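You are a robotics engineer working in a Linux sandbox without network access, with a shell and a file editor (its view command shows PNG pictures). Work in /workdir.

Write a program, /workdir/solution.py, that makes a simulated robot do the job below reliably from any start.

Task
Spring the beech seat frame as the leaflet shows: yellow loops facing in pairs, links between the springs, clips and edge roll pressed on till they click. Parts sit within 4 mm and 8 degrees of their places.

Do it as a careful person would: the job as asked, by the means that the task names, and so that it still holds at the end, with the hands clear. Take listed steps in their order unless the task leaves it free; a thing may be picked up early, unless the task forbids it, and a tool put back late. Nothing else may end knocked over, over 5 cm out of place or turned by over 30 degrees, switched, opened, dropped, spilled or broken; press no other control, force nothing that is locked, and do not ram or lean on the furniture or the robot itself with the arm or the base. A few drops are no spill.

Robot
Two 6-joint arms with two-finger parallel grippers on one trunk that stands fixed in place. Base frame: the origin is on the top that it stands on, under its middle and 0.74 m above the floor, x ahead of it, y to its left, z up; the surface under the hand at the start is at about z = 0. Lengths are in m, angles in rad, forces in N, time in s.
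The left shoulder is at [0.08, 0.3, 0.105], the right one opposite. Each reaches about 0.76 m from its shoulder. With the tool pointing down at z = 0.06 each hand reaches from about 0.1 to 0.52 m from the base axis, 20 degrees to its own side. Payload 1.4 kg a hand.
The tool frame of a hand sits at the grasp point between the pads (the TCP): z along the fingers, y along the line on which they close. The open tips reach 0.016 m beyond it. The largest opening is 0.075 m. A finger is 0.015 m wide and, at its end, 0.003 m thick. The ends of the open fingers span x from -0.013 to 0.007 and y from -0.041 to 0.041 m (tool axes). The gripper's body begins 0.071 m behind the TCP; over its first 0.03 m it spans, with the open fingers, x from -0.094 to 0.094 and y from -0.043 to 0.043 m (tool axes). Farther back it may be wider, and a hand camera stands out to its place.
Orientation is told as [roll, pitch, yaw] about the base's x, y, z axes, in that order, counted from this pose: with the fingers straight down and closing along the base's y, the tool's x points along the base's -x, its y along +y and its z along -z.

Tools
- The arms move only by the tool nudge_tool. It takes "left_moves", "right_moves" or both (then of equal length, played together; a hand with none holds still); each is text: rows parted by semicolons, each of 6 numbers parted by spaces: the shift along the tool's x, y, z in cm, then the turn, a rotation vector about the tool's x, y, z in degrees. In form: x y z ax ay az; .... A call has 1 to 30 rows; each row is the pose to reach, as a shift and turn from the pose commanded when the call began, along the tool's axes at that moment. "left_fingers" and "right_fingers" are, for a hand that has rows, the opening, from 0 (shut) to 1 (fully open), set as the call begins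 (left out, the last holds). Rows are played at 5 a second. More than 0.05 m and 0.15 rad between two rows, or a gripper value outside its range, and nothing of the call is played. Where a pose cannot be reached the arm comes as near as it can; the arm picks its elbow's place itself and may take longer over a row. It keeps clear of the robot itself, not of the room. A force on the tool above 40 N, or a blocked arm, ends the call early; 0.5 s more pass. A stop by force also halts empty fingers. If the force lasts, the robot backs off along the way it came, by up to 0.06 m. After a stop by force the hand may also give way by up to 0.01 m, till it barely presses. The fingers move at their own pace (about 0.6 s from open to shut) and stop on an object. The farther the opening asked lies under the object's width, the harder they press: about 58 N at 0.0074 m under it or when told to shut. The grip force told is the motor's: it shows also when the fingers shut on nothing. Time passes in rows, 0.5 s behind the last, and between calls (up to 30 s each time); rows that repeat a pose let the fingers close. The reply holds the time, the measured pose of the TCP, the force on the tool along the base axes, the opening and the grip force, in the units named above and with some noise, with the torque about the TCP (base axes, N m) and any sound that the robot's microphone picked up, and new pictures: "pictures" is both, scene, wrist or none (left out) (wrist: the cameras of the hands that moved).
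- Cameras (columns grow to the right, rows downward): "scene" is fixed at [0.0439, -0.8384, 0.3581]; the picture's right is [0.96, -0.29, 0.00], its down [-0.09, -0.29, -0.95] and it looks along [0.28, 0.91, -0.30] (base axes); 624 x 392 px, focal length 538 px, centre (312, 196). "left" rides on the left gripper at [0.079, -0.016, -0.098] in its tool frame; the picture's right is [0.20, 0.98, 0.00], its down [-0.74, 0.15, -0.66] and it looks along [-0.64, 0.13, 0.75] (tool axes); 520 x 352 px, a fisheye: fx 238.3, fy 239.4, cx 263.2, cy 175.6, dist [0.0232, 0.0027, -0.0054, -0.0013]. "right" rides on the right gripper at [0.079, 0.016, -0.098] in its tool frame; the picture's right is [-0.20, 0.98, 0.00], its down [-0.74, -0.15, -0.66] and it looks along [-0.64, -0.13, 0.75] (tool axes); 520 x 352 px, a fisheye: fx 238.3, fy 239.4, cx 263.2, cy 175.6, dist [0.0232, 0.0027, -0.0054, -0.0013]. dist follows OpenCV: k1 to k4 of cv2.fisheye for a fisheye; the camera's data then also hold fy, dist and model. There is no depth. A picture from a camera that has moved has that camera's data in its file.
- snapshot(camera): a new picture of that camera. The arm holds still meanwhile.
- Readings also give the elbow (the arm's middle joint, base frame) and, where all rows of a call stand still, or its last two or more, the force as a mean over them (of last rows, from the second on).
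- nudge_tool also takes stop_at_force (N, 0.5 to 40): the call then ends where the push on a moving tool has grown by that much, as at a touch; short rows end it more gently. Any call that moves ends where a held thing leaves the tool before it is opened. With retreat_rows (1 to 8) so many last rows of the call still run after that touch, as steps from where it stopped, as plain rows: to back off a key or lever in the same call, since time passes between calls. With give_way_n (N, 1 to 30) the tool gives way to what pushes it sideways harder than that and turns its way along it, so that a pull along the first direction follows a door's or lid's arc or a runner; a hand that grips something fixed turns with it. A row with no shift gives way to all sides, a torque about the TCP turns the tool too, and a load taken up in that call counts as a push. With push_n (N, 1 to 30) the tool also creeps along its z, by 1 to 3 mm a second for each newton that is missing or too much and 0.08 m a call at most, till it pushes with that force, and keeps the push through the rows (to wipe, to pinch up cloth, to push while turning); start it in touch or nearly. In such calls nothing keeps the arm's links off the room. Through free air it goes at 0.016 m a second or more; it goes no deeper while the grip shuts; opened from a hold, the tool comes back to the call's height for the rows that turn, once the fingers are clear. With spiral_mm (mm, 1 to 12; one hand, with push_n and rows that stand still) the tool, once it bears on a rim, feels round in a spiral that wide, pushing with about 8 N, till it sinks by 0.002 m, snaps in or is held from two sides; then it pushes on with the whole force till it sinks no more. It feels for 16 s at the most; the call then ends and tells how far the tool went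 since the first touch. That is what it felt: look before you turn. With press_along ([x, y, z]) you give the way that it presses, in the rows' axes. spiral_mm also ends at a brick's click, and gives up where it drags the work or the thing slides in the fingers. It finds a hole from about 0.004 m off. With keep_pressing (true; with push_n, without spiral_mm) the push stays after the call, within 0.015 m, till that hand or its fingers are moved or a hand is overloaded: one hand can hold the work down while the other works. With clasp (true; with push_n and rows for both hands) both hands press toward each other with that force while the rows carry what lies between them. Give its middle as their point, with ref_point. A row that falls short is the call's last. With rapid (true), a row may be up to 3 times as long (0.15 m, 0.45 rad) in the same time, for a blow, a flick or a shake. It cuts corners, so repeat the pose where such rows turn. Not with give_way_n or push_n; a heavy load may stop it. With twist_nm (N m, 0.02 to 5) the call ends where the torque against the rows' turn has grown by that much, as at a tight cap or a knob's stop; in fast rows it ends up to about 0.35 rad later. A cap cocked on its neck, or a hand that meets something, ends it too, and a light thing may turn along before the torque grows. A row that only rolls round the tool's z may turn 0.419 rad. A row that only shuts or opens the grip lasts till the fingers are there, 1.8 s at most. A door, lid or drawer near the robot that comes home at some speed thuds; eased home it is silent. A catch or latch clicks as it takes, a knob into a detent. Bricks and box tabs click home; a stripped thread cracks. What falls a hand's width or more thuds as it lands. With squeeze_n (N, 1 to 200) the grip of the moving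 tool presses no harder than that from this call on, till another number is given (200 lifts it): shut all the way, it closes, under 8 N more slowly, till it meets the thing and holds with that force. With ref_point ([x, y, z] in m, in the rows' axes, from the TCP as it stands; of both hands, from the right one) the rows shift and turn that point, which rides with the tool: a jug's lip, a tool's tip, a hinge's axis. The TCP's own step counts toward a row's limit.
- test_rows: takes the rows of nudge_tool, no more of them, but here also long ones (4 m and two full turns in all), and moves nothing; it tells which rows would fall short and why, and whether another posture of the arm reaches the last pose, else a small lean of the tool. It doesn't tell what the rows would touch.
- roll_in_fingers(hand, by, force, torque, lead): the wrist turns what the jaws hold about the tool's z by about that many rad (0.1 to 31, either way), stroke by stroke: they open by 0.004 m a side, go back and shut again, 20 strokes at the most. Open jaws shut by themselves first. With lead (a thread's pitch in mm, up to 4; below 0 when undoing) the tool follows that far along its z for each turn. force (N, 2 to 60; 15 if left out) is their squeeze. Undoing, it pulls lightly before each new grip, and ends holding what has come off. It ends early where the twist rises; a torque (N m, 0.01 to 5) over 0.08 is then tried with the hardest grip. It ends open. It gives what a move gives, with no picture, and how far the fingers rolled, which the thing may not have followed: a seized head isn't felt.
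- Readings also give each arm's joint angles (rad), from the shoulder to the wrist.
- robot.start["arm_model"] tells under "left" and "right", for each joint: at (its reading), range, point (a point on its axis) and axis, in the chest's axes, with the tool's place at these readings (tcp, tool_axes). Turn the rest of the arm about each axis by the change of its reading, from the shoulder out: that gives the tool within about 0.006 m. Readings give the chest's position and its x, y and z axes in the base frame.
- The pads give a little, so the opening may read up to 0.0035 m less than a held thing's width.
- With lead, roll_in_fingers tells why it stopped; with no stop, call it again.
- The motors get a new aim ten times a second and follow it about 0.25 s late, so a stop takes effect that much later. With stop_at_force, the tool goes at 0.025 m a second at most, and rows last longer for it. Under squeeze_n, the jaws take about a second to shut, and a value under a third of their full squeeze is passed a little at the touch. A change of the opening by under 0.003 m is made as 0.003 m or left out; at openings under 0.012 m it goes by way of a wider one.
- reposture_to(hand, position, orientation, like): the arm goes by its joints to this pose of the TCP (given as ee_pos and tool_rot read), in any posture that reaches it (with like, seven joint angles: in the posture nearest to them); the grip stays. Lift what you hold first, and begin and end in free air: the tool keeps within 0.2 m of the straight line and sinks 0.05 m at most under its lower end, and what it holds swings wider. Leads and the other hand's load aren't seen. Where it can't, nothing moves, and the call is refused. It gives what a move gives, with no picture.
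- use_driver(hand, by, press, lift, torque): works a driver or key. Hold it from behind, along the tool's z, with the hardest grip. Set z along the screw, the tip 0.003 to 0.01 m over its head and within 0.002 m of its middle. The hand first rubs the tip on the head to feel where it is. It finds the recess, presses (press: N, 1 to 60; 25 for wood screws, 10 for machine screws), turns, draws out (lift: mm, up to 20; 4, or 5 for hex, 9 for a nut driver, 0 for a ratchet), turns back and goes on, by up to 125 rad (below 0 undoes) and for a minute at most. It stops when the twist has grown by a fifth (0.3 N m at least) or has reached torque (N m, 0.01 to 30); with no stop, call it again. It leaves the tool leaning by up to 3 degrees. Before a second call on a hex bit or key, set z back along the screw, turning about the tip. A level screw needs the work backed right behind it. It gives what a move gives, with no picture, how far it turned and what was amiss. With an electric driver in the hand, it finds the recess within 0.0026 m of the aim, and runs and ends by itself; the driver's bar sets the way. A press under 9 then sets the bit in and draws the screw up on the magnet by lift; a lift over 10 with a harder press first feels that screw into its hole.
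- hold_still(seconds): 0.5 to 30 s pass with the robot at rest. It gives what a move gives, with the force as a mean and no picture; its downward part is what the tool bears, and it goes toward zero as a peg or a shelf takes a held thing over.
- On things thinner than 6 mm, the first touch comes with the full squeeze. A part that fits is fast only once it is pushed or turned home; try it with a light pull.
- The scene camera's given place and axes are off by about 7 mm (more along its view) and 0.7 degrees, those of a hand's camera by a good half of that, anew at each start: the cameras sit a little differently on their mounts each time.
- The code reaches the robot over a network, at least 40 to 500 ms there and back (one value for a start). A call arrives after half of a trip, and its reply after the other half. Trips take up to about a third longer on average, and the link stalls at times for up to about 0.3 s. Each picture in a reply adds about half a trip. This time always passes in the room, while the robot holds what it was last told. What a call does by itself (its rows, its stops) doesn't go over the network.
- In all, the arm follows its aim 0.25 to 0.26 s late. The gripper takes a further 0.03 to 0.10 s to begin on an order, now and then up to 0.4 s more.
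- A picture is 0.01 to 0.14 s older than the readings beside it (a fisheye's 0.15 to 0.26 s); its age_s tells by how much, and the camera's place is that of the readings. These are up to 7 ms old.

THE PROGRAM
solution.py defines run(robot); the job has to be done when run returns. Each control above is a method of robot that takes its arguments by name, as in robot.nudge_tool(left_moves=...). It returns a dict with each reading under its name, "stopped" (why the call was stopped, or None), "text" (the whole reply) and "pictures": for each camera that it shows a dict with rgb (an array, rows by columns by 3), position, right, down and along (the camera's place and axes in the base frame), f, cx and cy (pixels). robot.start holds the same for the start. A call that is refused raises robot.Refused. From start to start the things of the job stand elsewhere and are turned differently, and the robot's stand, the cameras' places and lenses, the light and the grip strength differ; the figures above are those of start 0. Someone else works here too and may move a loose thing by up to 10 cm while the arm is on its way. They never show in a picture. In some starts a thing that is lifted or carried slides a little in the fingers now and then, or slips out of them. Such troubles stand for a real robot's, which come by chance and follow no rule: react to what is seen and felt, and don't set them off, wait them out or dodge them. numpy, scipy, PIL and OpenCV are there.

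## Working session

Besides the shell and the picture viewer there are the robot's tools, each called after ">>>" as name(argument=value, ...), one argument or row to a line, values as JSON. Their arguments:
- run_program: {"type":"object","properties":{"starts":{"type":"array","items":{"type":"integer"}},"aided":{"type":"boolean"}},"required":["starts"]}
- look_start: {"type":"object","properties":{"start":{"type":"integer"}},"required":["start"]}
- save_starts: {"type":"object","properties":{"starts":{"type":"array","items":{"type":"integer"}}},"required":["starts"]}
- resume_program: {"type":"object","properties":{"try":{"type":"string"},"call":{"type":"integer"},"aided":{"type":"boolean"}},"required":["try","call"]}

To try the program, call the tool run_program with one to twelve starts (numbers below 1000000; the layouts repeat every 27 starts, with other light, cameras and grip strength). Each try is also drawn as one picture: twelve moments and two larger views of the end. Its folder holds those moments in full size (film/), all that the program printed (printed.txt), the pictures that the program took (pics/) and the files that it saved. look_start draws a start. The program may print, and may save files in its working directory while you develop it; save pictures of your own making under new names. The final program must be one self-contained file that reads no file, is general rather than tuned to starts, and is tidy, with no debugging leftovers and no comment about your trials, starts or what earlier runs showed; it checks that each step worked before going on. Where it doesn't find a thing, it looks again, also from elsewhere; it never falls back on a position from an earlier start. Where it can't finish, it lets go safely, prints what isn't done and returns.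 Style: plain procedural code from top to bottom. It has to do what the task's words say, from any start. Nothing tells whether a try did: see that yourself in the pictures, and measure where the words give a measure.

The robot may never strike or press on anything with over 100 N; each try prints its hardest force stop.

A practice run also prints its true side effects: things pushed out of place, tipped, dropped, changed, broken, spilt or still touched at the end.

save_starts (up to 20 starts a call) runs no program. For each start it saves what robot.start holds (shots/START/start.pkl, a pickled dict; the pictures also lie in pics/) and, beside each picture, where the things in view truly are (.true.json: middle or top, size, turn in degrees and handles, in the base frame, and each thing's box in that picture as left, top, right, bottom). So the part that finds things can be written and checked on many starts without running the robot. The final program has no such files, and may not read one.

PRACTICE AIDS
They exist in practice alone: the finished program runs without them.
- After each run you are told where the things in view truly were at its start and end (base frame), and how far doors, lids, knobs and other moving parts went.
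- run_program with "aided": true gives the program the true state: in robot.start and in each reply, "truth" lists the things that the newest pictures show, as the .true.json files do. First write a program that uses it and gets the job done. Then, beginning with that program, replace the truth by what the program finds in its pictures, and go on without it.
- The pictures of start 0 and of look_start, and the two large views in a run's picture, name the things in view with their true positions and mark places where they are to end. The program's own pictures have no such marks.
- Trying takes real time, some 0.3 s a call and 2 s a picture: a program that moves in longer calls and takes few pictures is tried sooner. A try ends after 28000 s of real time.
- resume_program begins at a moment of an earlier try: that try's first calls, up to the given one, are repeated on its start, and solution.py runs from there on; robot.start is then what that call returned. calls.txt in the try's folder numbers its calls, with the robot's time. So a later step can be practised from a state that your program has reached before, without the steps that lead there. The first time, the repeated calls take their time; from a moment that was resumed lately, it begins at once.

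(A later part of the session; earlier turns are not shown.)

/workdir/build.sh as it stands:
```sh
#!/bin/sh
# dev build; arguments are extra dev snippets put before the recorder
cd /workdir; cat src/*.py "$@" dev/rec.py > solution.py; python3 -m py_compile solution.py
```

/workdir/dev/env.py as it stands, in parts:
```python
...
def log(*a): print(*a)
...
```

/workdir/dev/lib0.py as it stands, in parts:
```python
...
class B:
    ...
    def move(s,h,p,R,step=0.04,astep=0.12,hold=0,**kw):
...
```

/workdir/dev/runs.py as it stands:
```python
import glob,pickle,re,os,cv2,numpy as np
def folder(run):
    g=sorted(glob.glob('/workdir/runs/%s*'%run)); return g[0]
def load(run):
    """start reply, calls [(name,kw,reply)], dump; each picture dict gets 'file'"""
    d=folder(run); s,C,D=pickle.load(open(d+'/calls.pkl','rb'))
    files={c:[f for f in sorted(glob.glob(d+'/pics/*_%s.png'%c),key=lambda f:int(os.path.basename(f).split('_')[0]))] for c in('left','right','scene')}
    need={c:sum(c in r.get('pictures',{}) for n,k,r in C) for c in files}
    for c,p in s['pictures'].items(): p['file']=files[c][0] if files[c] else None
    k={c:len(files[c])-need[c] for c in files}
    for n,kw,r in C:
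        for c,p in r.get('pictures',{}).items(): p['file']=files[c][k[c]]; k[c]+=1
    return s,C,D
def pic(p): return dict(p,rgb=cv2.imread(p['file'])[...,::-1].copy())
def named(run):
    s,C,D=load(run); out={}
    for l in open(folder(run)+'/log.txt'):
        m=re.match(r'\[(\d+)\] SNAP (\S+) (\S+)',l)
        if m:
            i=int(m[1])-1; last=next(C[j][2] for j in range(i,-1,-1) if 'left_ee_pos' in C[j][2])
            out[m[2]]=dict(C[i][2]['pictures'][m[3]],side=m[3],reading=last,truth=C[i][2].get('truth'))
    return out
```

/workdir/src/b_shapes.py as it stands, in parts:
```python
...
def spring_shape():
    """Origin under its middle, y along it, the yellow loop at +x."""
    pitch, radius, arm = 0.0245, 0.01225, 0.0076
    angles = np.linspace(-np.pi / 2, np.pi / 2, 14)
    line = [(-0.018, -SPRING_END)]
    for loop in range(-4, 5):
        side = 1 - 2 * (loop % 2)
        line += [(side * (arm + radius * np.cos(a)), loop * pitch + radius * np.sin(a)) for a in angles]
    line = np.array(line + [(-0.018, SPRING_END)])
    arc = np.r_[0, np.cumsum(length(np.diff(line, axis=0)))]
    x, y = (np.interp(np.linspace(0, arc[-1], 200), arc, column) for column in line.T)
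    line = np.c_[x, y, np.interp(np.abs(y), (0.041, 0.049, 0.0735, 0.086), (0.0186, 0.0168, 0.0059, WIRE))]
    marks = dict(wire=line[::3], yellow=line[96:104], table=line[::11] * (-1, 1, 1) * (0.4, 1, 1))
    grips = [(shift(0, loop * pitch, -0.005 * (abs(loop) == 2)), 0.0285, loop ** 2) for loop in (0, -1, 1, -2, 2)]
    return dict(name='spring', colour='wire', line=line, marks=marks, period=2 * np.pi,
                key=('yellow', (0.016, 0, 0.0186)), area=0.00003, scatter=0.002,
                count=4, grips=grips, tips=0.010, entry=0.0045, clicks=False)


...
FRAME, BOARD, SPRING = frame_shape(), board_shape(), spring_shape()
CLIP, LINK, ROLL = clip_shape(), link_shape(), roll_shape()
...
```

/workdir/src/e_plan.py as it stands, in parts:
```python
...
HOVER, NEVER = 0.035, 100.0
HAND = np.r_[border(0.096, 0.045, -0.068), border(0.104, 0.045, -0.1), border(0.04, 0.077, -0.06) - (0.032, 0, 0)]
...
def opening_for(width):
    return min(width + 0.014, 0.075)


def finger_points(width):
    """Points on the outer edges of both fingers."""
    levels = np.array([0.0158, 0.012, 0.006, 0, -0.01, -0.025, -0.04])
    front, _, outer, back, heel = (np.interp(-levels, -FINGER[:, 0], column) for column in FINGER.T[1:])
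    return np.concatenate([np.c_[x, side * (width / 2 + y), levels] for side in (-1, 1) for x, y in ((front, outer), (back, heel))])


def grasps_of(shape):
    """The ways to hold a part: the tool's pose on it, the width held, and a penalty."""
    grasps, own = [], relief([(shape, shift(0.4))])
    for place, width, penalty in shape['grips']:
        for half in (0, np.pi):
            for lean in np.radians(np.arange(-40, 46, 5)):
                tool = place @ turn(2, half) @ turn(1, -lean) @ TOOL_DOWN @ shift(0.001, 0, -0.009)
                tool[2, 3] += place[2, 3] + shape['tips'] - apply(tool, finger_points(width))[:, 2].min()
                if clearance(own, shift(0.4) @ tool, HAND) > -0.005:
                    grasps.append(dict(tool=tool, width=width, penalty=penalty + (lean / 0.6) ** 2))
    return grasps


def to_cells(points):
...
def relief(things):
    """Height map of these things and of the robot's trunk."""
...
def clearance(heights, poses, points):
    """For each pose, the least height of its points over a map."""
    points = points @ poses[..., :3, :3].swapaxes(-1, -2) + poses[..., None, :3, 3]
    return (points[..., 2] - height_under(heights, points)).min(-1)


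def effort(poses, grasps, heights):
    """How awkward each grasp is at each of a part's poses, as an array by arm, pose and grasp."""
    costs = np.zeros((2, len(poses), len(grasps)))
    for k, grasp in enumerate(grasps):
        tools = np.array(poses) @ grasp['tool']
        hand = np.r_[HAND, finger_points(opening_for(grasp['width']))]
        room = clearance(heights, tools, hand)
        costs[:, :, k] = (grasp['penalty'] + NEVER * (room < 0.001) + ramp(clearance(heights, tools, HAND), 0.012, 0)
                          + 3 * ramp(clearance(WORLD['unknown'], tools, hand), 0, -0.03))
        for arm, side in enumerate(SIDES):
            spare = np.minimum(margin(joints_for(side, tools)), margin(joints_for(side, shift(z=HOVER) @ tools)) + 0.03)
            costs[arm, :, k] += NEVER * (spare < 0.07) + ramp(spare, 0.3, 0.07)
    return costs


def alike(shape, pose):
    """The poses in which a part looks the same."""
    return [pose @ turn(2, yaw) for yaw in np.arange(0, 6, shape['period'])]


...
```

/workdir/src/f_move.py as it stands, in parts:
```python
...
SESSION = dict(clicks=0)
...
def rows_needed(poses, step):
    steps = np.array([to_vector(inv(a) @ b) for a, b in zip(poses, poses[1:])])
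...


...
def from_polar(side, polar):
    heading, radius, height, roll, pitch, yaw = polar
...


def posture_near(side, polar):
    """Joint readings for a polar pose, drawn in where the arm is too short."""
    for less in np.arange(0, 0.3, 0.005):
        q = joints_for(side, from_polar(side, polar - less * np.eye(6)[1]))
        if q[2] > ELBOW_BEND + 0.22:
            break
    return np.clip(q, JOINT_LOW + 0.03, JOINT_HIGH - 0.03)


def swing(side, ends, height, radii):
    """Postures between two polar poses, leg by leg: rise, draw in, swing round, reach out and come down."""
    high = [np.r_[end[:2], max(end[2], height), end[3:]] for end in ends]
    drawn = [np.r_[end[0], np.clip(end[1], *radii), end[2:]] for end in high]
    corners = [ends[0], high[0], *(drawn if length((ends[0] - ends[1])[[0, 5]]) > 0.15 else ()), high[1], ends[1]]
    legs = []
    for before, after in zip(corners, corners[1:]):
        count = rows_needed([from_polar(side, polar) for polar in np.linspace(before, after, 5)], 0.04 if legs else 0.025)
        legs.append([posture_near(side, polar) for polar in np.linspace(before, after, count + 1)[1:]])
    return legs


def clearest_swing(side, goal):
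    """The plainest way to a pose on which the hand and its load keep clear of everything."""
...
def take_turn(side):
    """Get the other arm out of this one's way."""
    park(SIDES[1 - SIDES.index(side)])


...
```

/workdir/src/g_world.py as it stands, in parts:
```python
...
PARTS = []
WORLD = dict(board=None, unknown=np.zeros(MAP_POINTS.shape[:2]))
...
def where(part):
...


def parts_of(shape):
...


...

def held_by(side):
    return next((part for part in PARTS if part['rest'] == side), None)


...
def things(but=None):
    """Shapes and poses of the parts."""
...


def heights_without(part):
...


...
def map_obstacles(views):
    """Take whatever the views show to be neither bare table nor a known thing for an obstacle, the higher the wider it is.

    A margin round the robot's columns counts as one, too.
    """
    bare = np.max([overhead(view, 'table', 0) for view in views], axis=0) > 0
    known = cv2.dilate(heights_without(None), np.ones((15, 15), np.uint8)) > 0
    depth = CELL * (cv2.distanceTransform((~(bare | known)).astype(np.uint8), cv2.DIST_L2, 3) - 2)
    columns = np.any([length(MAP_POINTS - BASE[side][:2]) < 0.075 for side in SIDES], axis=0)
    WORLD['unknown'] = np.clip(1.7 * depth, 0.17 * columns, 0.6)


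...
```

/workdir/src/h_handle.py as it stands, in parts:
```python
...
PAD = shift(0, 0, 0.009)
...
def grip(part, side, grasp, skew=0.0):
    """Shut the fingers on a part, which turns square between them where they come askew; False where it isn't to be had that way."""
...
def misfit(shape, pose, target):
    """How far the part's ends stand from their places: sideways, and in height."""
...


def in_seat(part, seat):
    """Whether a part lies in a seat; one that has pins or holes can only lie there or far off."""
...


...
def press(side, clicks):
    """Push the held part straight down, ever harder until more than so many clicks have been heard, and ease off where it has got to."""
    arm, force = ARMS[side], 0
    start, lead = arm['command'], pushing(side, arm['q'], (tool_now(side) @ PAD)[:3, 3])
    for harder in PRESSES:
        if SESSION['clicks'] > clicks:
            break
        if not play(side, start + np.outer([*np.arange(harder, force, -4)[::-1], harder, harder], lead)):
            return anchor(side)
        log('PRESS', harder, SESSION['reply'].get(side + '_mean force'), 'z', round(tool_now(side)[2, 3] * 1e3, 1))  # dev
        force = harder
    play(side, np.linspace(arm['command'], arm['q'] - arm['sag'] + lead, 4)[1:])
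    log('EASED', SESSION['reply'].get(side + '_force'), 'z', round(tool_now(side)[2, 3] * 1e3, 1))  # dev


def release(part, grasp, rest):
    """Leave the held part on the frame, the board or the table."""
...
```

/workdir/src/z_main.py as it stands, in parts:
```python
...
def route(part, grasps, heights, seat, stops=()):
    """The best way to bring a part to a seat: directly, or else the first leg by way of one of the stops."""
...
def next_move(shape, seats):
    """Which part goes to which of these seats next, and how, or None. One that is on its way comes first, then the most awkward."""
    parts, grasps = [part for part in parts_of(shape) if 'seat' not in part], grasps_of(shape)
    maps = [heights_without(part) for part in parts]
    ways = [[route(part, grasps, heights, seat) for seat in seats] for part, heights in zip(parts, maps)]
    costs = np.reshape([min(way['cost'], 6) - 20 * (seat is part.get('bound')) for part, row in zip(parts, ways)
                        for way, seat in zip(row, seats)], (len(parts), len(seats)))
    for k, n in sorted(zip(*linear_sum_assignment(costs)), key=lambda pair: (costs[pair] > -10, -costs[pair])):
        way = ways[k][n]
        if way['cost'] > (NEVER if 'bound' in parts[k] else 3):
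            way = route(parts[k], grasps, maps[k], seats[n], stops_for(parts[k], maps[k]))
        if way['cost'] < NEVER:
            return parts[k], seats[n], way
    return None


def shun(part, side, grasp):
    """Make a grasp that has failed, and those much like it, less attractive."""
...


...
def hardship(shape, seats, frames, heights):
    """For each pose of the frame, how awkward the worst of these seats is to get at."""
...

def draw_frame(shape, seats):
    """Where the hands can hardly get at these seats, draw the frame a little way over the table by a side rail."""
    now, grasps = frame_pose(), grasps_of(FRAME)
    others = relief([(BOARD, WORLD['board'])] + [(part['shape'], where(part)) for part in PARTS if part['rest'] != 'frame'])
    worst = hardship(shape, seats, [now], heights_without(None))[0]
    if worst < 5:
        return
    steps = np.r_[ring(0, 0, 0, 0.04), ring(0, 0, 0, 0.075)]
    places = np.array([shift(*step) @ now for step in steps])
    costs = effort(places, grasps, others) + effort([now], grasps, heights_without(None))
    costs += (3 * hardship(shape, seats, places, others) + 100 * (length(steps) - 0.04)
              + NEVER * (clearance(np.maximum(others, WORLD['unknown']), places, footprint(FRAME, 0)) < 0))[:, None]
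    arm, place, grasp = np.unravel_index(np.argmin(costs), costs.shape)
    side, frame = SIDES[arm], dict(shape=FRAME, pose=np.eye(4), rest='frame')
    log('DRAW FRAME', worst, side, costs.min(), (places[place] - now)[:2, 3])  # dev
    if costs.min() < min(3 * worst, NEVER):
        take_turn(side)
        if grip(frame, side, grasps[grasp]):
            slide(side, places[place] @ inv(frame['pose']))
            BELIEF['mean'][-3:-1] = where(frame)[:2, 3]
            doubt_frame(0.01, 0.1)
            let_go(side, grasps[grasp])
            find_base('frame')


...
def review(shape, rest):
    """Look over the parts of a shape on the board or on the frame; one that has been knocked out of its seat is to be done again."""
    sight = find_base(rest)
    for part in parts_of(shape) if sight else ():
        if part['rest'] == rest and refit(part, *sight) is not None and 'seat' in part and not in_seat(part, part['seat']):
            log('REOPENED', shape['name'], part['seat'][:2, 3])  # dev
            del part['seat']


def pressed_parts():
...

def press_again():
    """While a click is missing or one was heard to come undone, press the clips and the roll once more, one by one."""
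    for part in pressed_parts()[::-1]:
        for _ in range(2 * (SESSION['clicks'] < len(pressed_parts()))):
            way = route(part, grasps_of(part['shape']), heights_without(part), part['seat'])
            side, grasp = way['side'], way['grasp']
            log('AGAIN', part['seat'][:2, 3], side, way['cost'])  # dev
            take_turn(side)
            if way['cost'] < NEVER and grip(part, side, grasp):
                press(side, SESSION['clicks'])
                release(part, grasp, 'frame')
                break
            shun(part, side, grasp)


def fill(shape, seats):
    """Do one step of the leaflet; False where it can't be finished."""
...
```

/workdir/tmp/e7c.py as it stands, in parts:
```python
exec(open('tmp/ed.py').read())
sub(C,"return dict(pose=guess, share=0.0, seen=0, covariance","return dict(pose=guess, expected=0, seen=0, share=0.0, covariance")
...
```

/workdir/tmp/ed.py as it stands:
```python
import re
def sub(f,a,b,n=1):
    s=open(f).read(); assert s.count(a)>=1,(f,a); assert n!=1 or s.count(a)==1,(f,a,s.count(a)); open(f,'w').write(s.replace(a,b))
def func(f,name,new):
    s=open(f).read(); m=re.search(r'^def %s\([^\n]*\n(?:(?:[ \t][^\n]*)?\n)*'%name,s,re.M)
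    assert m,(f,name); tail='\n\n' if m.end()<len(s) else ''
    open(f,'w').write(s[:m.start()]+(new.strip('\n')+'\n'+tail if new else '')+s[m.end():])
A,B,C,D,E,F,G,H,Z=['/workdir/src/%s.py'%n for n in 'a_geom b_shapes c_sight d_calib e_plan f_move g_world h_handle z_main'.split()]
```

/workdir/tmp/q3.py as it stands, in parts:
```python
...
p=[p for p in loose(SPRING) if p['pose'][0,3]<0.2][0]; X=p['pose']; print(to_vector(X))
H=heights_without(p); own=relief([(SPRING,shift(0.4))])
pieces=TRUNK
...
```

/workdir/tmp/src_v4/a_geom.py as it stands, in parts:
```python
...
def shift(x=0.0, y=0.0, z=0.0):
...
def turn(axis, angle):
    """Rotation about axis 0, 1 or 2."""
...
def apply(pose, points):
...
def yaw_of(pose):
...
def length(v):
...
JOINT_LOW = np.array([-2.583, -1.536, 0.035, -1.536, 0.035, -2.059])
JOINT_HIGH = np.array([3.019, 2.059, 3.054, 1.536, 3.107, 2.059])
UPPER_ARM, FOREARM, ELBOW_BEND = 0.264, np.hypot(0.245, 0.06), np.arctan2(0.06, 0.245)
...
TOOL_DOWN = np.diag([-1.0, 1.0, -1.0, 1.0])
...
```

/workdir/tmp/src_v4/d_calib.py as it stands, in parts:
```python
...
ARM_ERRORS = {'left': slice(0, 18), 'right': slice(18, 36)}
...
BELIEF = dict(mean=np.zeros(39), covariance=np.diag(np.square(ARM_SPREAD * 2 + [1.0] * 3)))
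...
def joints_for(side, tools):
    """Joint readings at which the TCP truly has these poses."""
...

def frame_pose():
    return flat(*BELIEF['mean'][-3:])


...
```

```bash
cd /workdir; cp -r src tmp/src_v5
cat > tmp/g0.py <<'E'
exec(open('/workdir/dev/env.py').read())
for sh in (SPRING,CLIP,LINK,ROLL,FRAME):
    g=grasps_of(sh); d={}
    for x in g: d.setdefault((x['width'],*(x['tool']@PAD)[:2,3].round(3),round(yaw_of(x['tool']@np.array([[0,1,0,0],[1,0,0,0],[0,0,-1,0],[0,0,0,1.]])),1)),[]).append(round(np.degrees(np.arcsin(-x['tool'][2,0]))))
    print(sh['name'],len(g)); 
    if len(sys.argv)>1 and sh['name'] in sys.argv[1:]:
        for k,v in d.items(): print('  ',np.array(k)*1e3,v)
E
python3 tmp/g0.py
cat > tmp/e1.py <<'E'
exec(open('tmp/ed.py').read())
sub(B,"grips = [(shift(0, loop * pitch, -0.005 * (abs(loop) == 2)), 0.0285, loop ** 2) for loop in (0, -1, 1, -2, 2)]",
 "grips = [(shift(out * (1 - 2 * (loop % 2)), loop * pitch), 0.0285, abs(loop) + 300 * out) for loop in (0, -1, 1) for out in (0, 0.004)]")
func(E,'grasps_of','''def grasps_of(shape):
    """The ways to hold a part: the tool's pose on it, the width held, and a penalty."""
    grasps, own = [], relief([(shape, shift(0.4))])
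    for place, width, penalty in shape['grips']:
        for half in (0, np.pi):
            for lean in np.radians(np.arange(-45, 46, 5)):
                tool = place @ turn(2, half) @ turn(1, -lean) @ TOOL_DOWN @ shift(0.001, 0, -0.009)
                tool[2, 3] += shape['tips'] - apply(tool, finger_points(width))[:, 2].min()
                if (clearance(own, shift(0.4) @ tool, HAND) > -0.005
                        and clearance(own, shift(0.4) @ tool, finger_points(opening_for(width) + 0.004)) > 0):
                    grasps.append(dict(tool=tool, width=width, penalty=penalty + (lean / 0.6) ** 2))
    return grasps
''')
E
python3 tmp/e1.py; python3 tmp/g0.py spring link
```

```text
spring 180
clip 72
link 72
edge roll 157
frame 190
spring 188
   [  28.5   -1.     0.  1600. ] [-45, -40, -35, -30, -25, -20, -15, -10, -5, 0, 5, 10, 15, 20, 25, 30, 35, 40, 45]
   [   28.5     1.     -0.  -1600. ] [-15, -10, -5, 0, 5, 10, 15, 20, 25, 30, 35, 40, 45]
   [  28.5    3.     0.  1600. ] [-45, -40, -35, -30, -25, -20, -15, -10, -5, 0, 5, 10, 15, 20, 25, 30, 35, 40, 45]
   [   28.5     5.     -0.  -1600. ] [-15, -10, -5, 0, 5, 10, 15, 20, 25, 30, 35, 40, 45]
   [  28.5   -1.   -24.  1600. ] [-15, -10, -5, 0, 5, 10, 15, 20, 25, 30, 35, 40, 45]
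   [   28.5     1.    -24.  -1600. ] [-45, -40, -35, -30, -25, -20, -15, -10, -5, 0, 5, 10, 15, 20, 25, 30, 35, 40, 45]
   [  28.5   -5.   -24.  1600. ] [-15, -10, -5, 0, 5, 10, 15, 20, 25, 30, 35, 40, 45]
   [   28.5    -3.    -24.  -1600. ] [-45, -40, -35, -30, -25, -20, -15, -10, -5, 0, 5, 10, 15, 20, 25, 30, 35, 40, 45]
   [  28.5   -1.    24.  1600. ] [5, 10, 15, 20, 25, 30, 35, 40, 45]
   [   28.5     1.     24.  -1600. ] [-45, -40, -35, -30, -25, -20, -15, -10, -5, 0, 5, 10, 15, 20, 25, 30, 35, 40, 45]
   [  28.5   -5.    24.  1600. ] [-15, -10, -5, 0, 5, 10, 15, 20, 25, 30, 35, 40, 45]
   [   28.5    -3.     24.  -1600. ] [-45, -40, -35, -30, -25, -20, -15, -10, -5, 0, 5, 10, 15, 20, 25, 30, 35, 40, 45]
clip 76
link 76
   [  18.   -1.    0. 1600.] [-45, -40, -35, -30, -25, -20, -15, -10, -5, 0, 5, 10, 15, 20, 25, 30, 35, 40, 45]
   [   18.     1.    -0. -1600.] [-45, -40, -35, -30, -25, -20, -15, -10, -5, 0, 5, 10, 15, 20, 25, 30, 35, 40, 45]
   [  64.   -0.   -1. 3100.] [-45, -40, -35, -30, -25, -20, -15, -10, -5, 0, 5, 10, 15, 20, 25, 30, 35, 40, 45]
   [64.  0.  1. -0.] [-45, -40, -35, -30, -25, -20, -15, -10, -5, 0, 5, 10, 15, 20, 25, 30, 35, 40, 45]
edge roll 159
frame 180
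```

```bash
cd /workdir; python3 tmp/g0.py frame | tail -14; grep -n "CELL" src/c_sight.py | head -3; cat tmp/fakeall.sh; cat tmp/ed.py
```

```text
edge roll 159
frame 180
   [  28. -146.  -56. 3100.] [-35, -30, -25, -20, -15, -10, -5, 0, 5, 10, 15, 20, 25, 30, 35, 40, 45]
   [  28. -146.  -54.   -0.] [-15, -10, -5, 0, 5, 10, 15, 20, 25, 30, 35]
   [  28. -146.  -11. 3100.] [-35, -30, -25, -20, -15, -10, -5, 0, 5, 10, 15, 20, 25, 30, 35]
   [  28. -146.   -9.   -0.] [-35, -30, -25, -20, -15, -10, -5, 0, 5, 10, 15, 20, 25, 30, 35]
   [  28. -146.   34. 3100.] [-35, -30, -25, -20, -15, -10, -5, 0, 5, 10, 15, 20, 25, 30, 35]
   [  28. -146.   36.   -0.] [-35, -30, -25, -20, -15, -10, -5, 0, 5, 10, 15, 20, 25, 30, 35, 40, 45]
   [  28.  146.  -56. 3100.] [-35, -30, -25, -20, -15, -10, -5, 0, 5, 10, 15, 20, 25, 30, 35, 40, 45]
   [ 28. 146. -54.  -0.] [-15, -10, -5, 0, 5, 10, 15, 20, 25, 30, 35]
   [  28.  146.  -11. 3100.] [-35, -30, -25, -20, -15, -10, -5, 0, 5, 10, 15, 20, 25, 30, 35]
   [ 28. 146.  -9.  -0.] [-35, -30, -25, -20, -15, -10, -5, 0, 5, 10, 15, 20, 25, 30, 35]
   [  28.  146.   34. 3100.] [-35, -30, -25, -20, -15, -10, -5, 0, 5, 10, 15, 20, 25, 30, 35]
   [ 28. 146.  36.  -0.] [-35, -30, -25, -20, -15, -10, -5, 0, 5, 10, 15, 20, 25, 30, 35, 40, 45]
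196:CELL, MAP_CORNER = 0.003, np.array([-0.1, -0.81])
197:MAP_POINTS = MAP_CORNER + CELL * np.stack(np.meshgrid(np.arange(300), np.arange(540)), axis=-1)
215:    return MAP_CORNER + CELL * middles[1:][stats[1:, cv2.CC_STAT_AREA] * CELL ** 2 > shape['area']]
#!/bin/sh
cd /workdir; echo "$@" | tr ' ' '\n' | OMP_NUM_THREADS=1 xargs -P2 -I{} sh -c 'python3 dev/fake.py {} 2>&1 | tr "\n" "|" | cut -c1-250; echo " $(grep -E -o "DRAW|STUCK|SEARCH [a-z]*|AGAIN|FAILED|SKEW|REOPENED|NOT HOME" /tmp/fake/{}/log.txt | sort | uniq -c | tr -s " " | tr "\n" ",")"' | paste - - 
import re
def sub(f,a,b,n=1):
    s=open(f).read(); assert s.count(a)>=1,(f,a); assert n!=1 or s.count(a)==1,(f,a,s.count(a)); open(f,'w').write(s.replace(a,b))
def func(f,name,new):
    s=open(f).read(); m=re.search(r'^def %s\([^\n]*\n(?:(?:[ \t][^\n]*)?\n)*'%name,s,re.M)
    assert m,(f,name); tail='\n\n' if m.end()<len(s) else ''
    open(f,'w').write(s[:m.start()]+(new.strip('\n')+'\n'+tail if new else '')+s[m.end():])
A,B,C,D,E,F,G,H,Z=['/workdir/src/%s.py'%n for n in 'a_geom b_shapes c_sight d_calib e_plan f_move g_world h_handle z_main'.split()]
```

```bash
cd /workdir; cat > tmp/e2.py <<'E'
exec(open('tmp/ed.py').read())
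func(A,'margin','')
s=open(A).read().rstrip('\n')+'\n'; open(A,'w').write(s)
sub(D,'def frame_pose():','''def joint_range(side):
    """The readings between which the joints can move."""
    offsets = BELIEF['mean'][ARM_ERRORS[side]][:6]
    return JOINT_LOW + np.maximum(-offsets - 0.035, 0), JOINT_HIGH - np.maximum(offsets - 0.035, 0)


def margin(side, tools):
    """How far the arm stays from its joint stops and from a stretched elbow at these poses (rad)."""
    q, (low, high) = joints_for(side, tools), joint_range(side)
    return np.minimum(np.minimum(q - low, high - q).min(-1), q[..., 2] - ELBOW_BEND - 0.2)


def frame_pose():''')
sub(E,"np.minimum(margin(joints_for(side, tools)), margin(joints_for(side, shift(z=HOVER) @ tools)) + 0.03)","np.minimum(margin(side, tools), margin(side, shift(z=HOVER) @ tools) + 0.03)")
func(F,'posture_near','''def posture_near(side, polar, bend):
    """Joint readings for a polar pose, drawn in as far as it takes to keep the elbow bent."""
    for less in np.arange(0, 0.3, 0.005):
        q = joints_for(side, from_polar(side, polar - less * np.eye(6)[1]))
        if q[2] > ELBOW_BEND + bend:
            break
    low, high = joint_range(side)
    return np.clip(q, low + 0.03, high - 0.03)
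''')
func(F,'swing','''def swing(side, ends, height, radii):
    """Postures between two polar poses, leg by leg: rise, draw in, swing round, reach out and come down."""
    high = [np.r_[end[:2], max(end[2], height), end[3:]] for end in ends]
    drawn = [np.r_[end[0], np.clip(end[1], *radii), end[2:]] for end in high] * int(length((ends[0] - ends[1])[[0, 5]]) > 0.15)
    corners = [(polar, 0.22) for polar in (ends[0], high[0], high[1], ends[1])]
    corners[2:2] = [(polar, 0.6) for polar in drawn]
    legs = []
    for before, after in zip(corners, corners[1:]):
        count = rows_needed([from_polar(side, polar) for polar in np.linspace(before[0], after[0], 5)], 0.04 if legs else 0.025)
        steps = [np.linspace(*pair, count + 1)[1:] for pair in zip(before, after)]
        legs.append([posture_near(side, polar, bend) for polar, bend in zip(*steps)])
    return legs
''')
func(G,'things','''def things(*left_out):
    """Shapes and poses of the parts."""
    return [(part['shape'], where(part)) for part in PARTS if not any(part is other for other in left_out)]
''')
func(G,'heights_without','''def heights_without(*parts):
    fixtures = [(FRAME, frame_pose())] + [(BOARD, WORLD['board'])] * (WORLD['board'] is not None)
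    return relief(fixtures + things(*parts))
''')
sub(G,'heights_without(None)','heights_without()',0)
sub(Z,"worst = hardship(shape, seats, [now], heights_without(None))[0]","worst = hardship(shape, seats, [now], heights_without(*unseated(shape)))[0]")
sub(Z,'heights_without(None)','heights_without()',0)
sub(Z,"parts, grasps = [part for part in parts_of(shape) if 'seat' not in part], grasps_of(shape)","parts, grasps = unseated(shape), grasps_of(shape)")
sub(G,"def held_by(side):",'''def unseated(shape):
    return [part for part in parts_of(shape) if 'seat' not in part]


def held_by(side):''')
func(H,'in_seat','''def in_seat(part, seat, slack=0.003):
    """Whether a part lies in a seat; one that has pins or holes can only lie there or far off."""
    gaps = [misfit(part['shape'], part['pose'], pose) for pose in alike(part['shape'], seat)]
    return part['rest'] == 'frame' and min(max(gap) for gap in gaps) < (0.006 if part['shape']['clicks'] else slack)
''')
sub(Z,"not in_seat(part, part['seat'])","not in_seat(part, part['seat'], 0.0045)")
sub(H,"arm['q'] - arm['sag'] + lead, 4)","arm['q'] - arm['sag'] + 2.5 * lead, 4)")
func(Z,'press_again','''def press_again():
    """While a click is missing or one was heard to come undone, press the clips and the roll once more, one by one."""
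    for part in pressed_parts()[::-1]:
        if SESSION['clicks'] >= len(pressed_parts()):
            return
        for _ in range(2):
            way = route(part, grasps_of(part['shape']), heights_without(part), part['seat'])
            side, grasp = way['side'], way['grasp']
            log('AGAIN', part['seat'][:2, 3], side, way['cost'])  # dev
            take_turn(side)
            if way['cost'] < NEVER and grip(part, side, grasp):
                press(side, SESSION['clicks'])
                release(part, grasp, 'frame')
                break
            shun(part, side, grasp)
''')
E
python3 tmp/e2.py; grep -n "margin(\|things(" src/*.py dev/fake.py dev/env.py | cut -c1-160; ./build.sh; time sh tmp/fakeall.sh 3 20 6 7 9 18
```

```text
src/d_calib.py:36:def margin(side, tools):
src/e_plan.py:80:            spare = np.minimum(margin(side, tools), margin(side, shift(z=HOVER) @ tools) + 0.03)
src/g_world.py:40:def things(*left_out):
src/g_world.py:47:    return relief(fixtures + things(*parts))
src/g_world.py:70:    return fit([view], FRAME, guess, [0.012] * 3 + [0.04] * 3, things(), reaches, about=view['camera'])
src/g_world.py:100:    return fit([aim(view)], FRAME, frame_pose(), [0.0007] * 3 + [0.003] * 3, things(), NARROW, about=view['camera'])['pose']
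dev/fake.py:88:                if margin(inverse(h,W[h]))<-0.19: print('LIMIT',h,s.n,inverse(h,W[h]))
CRASH ns)|  File "/workdir/solution.py", line 738, in follow|    return play(side, np.clip(aims, JOINT_LOW, JOINT_HIGH), **options)|  File "/workdir/solution.py", line 723, in play|    reply = note(SESSION['robot'].nudge_tool(**options))|            	 
CRASH ns)|  File "/workdir/solution.py", line 738, in follow|    return play(side, np.clip(aims, JOINT_LOW, JOINT_HIGH), **options)|  File "/workdir/solution.py", line 723, in play|    reply = note(SESSION['robot'].nudge_tool(**options))|            	 
CRASH ns)|  File "/workdir/solution.py", line 738, in follow|    return play(side, np.clip(aims, JOINT_LOW, JOINT_HIGH), **options)|  File "/workdir/solution.py", line 723, in play|    reply = note(SESSION['robot'].nudge_tool(**options))|            	 
CRASH ns)|  File "/workdir/solution.py", line 738, in follow|    return play(side, np.clip(aims, JOINT_LOW, JOINT_HIGH), **options)|  File "/workdir/solution.py", line 723, in play|    reply = note(SESSION['robot'].nudge_tool(**options))|            	 
CRASH ns)|  File "/workdir/solution.py", line 738, in follow|    return play(side, np.clip(aims, JOINT_LOW, JOINT_HIGH), **options)|  File "/workdir/solution.py", line 723, in play|    reply = note(SESSION['robot'].nudge_tool(**options))|            	 
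CRASH ns)|  File "/workdir/solution.py", line 738, in follow|    return play(side, np.clip(aims, JOINT_LOW, JOINT_HIGH), **options)|  File "/workdir/solution.py", line 723, in play|    reply = note(SESSION['robot'].nudge_tool(**options))|            	 
real	0m2.412s
user	0m4.190s
sys	0m0.353s
```

```bash
cd /workdir; sed -i 's/if margin(inverse(h,W\[h\]))<-0.19/if _margin(inverse(h,W[h]))<-0.19/' dev/fake.py; grep -n "^exec\|^def \|^class " dev/fake.py | head; python3 - <<'E'
s=open('dev/fake.py').read()
i=s.index('class ')
s=s[:i]+"def _margin(q): return np.minimum(np.minimum(q - JOINT_LOW, JOINT_HIGH - q).min(-1), q[..., 2] - ELBOW_BEND - 0.2)\n"+s[i:]
open('dev/fake.py','w').write(s)
E
time sh tmp/fakeall.sh 3 20 6 7 9 18
```

```text
12:def at(p): return W[p['on']]@p['pose']
13:class R:
layout 3 in place 17 of 17; picks 18 calls 363 pics 92 sim 864 s, cpu 45 s|	  1 SEARCH spring,
layout 20 in place 17 of 17; picks 20 calls 397 pics 95 sim 952 s, cpu 47 s|	  1 SEARCH spring,
layout 7 in place 17 of 17; picks 20 calls 386 pics 93 sim 914 s, cpu 46 s|	 
layout 6 in place 17 of 17; picks 20 calls 403 pics 98 sim 942 s, cpu 49 s|	  1 DRAW,
layout 9 in place 17 of 17; picks 18 calls 348 pics 90 sim 797 s, cpu 42 s|	 
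layout 18 in place 17 of 17; picks 18 calls 359 pics 90 sim 838 s, cpu 42 s|	 
real	2m17.443s
user	4m27.335s
sys	0m2.251s
```

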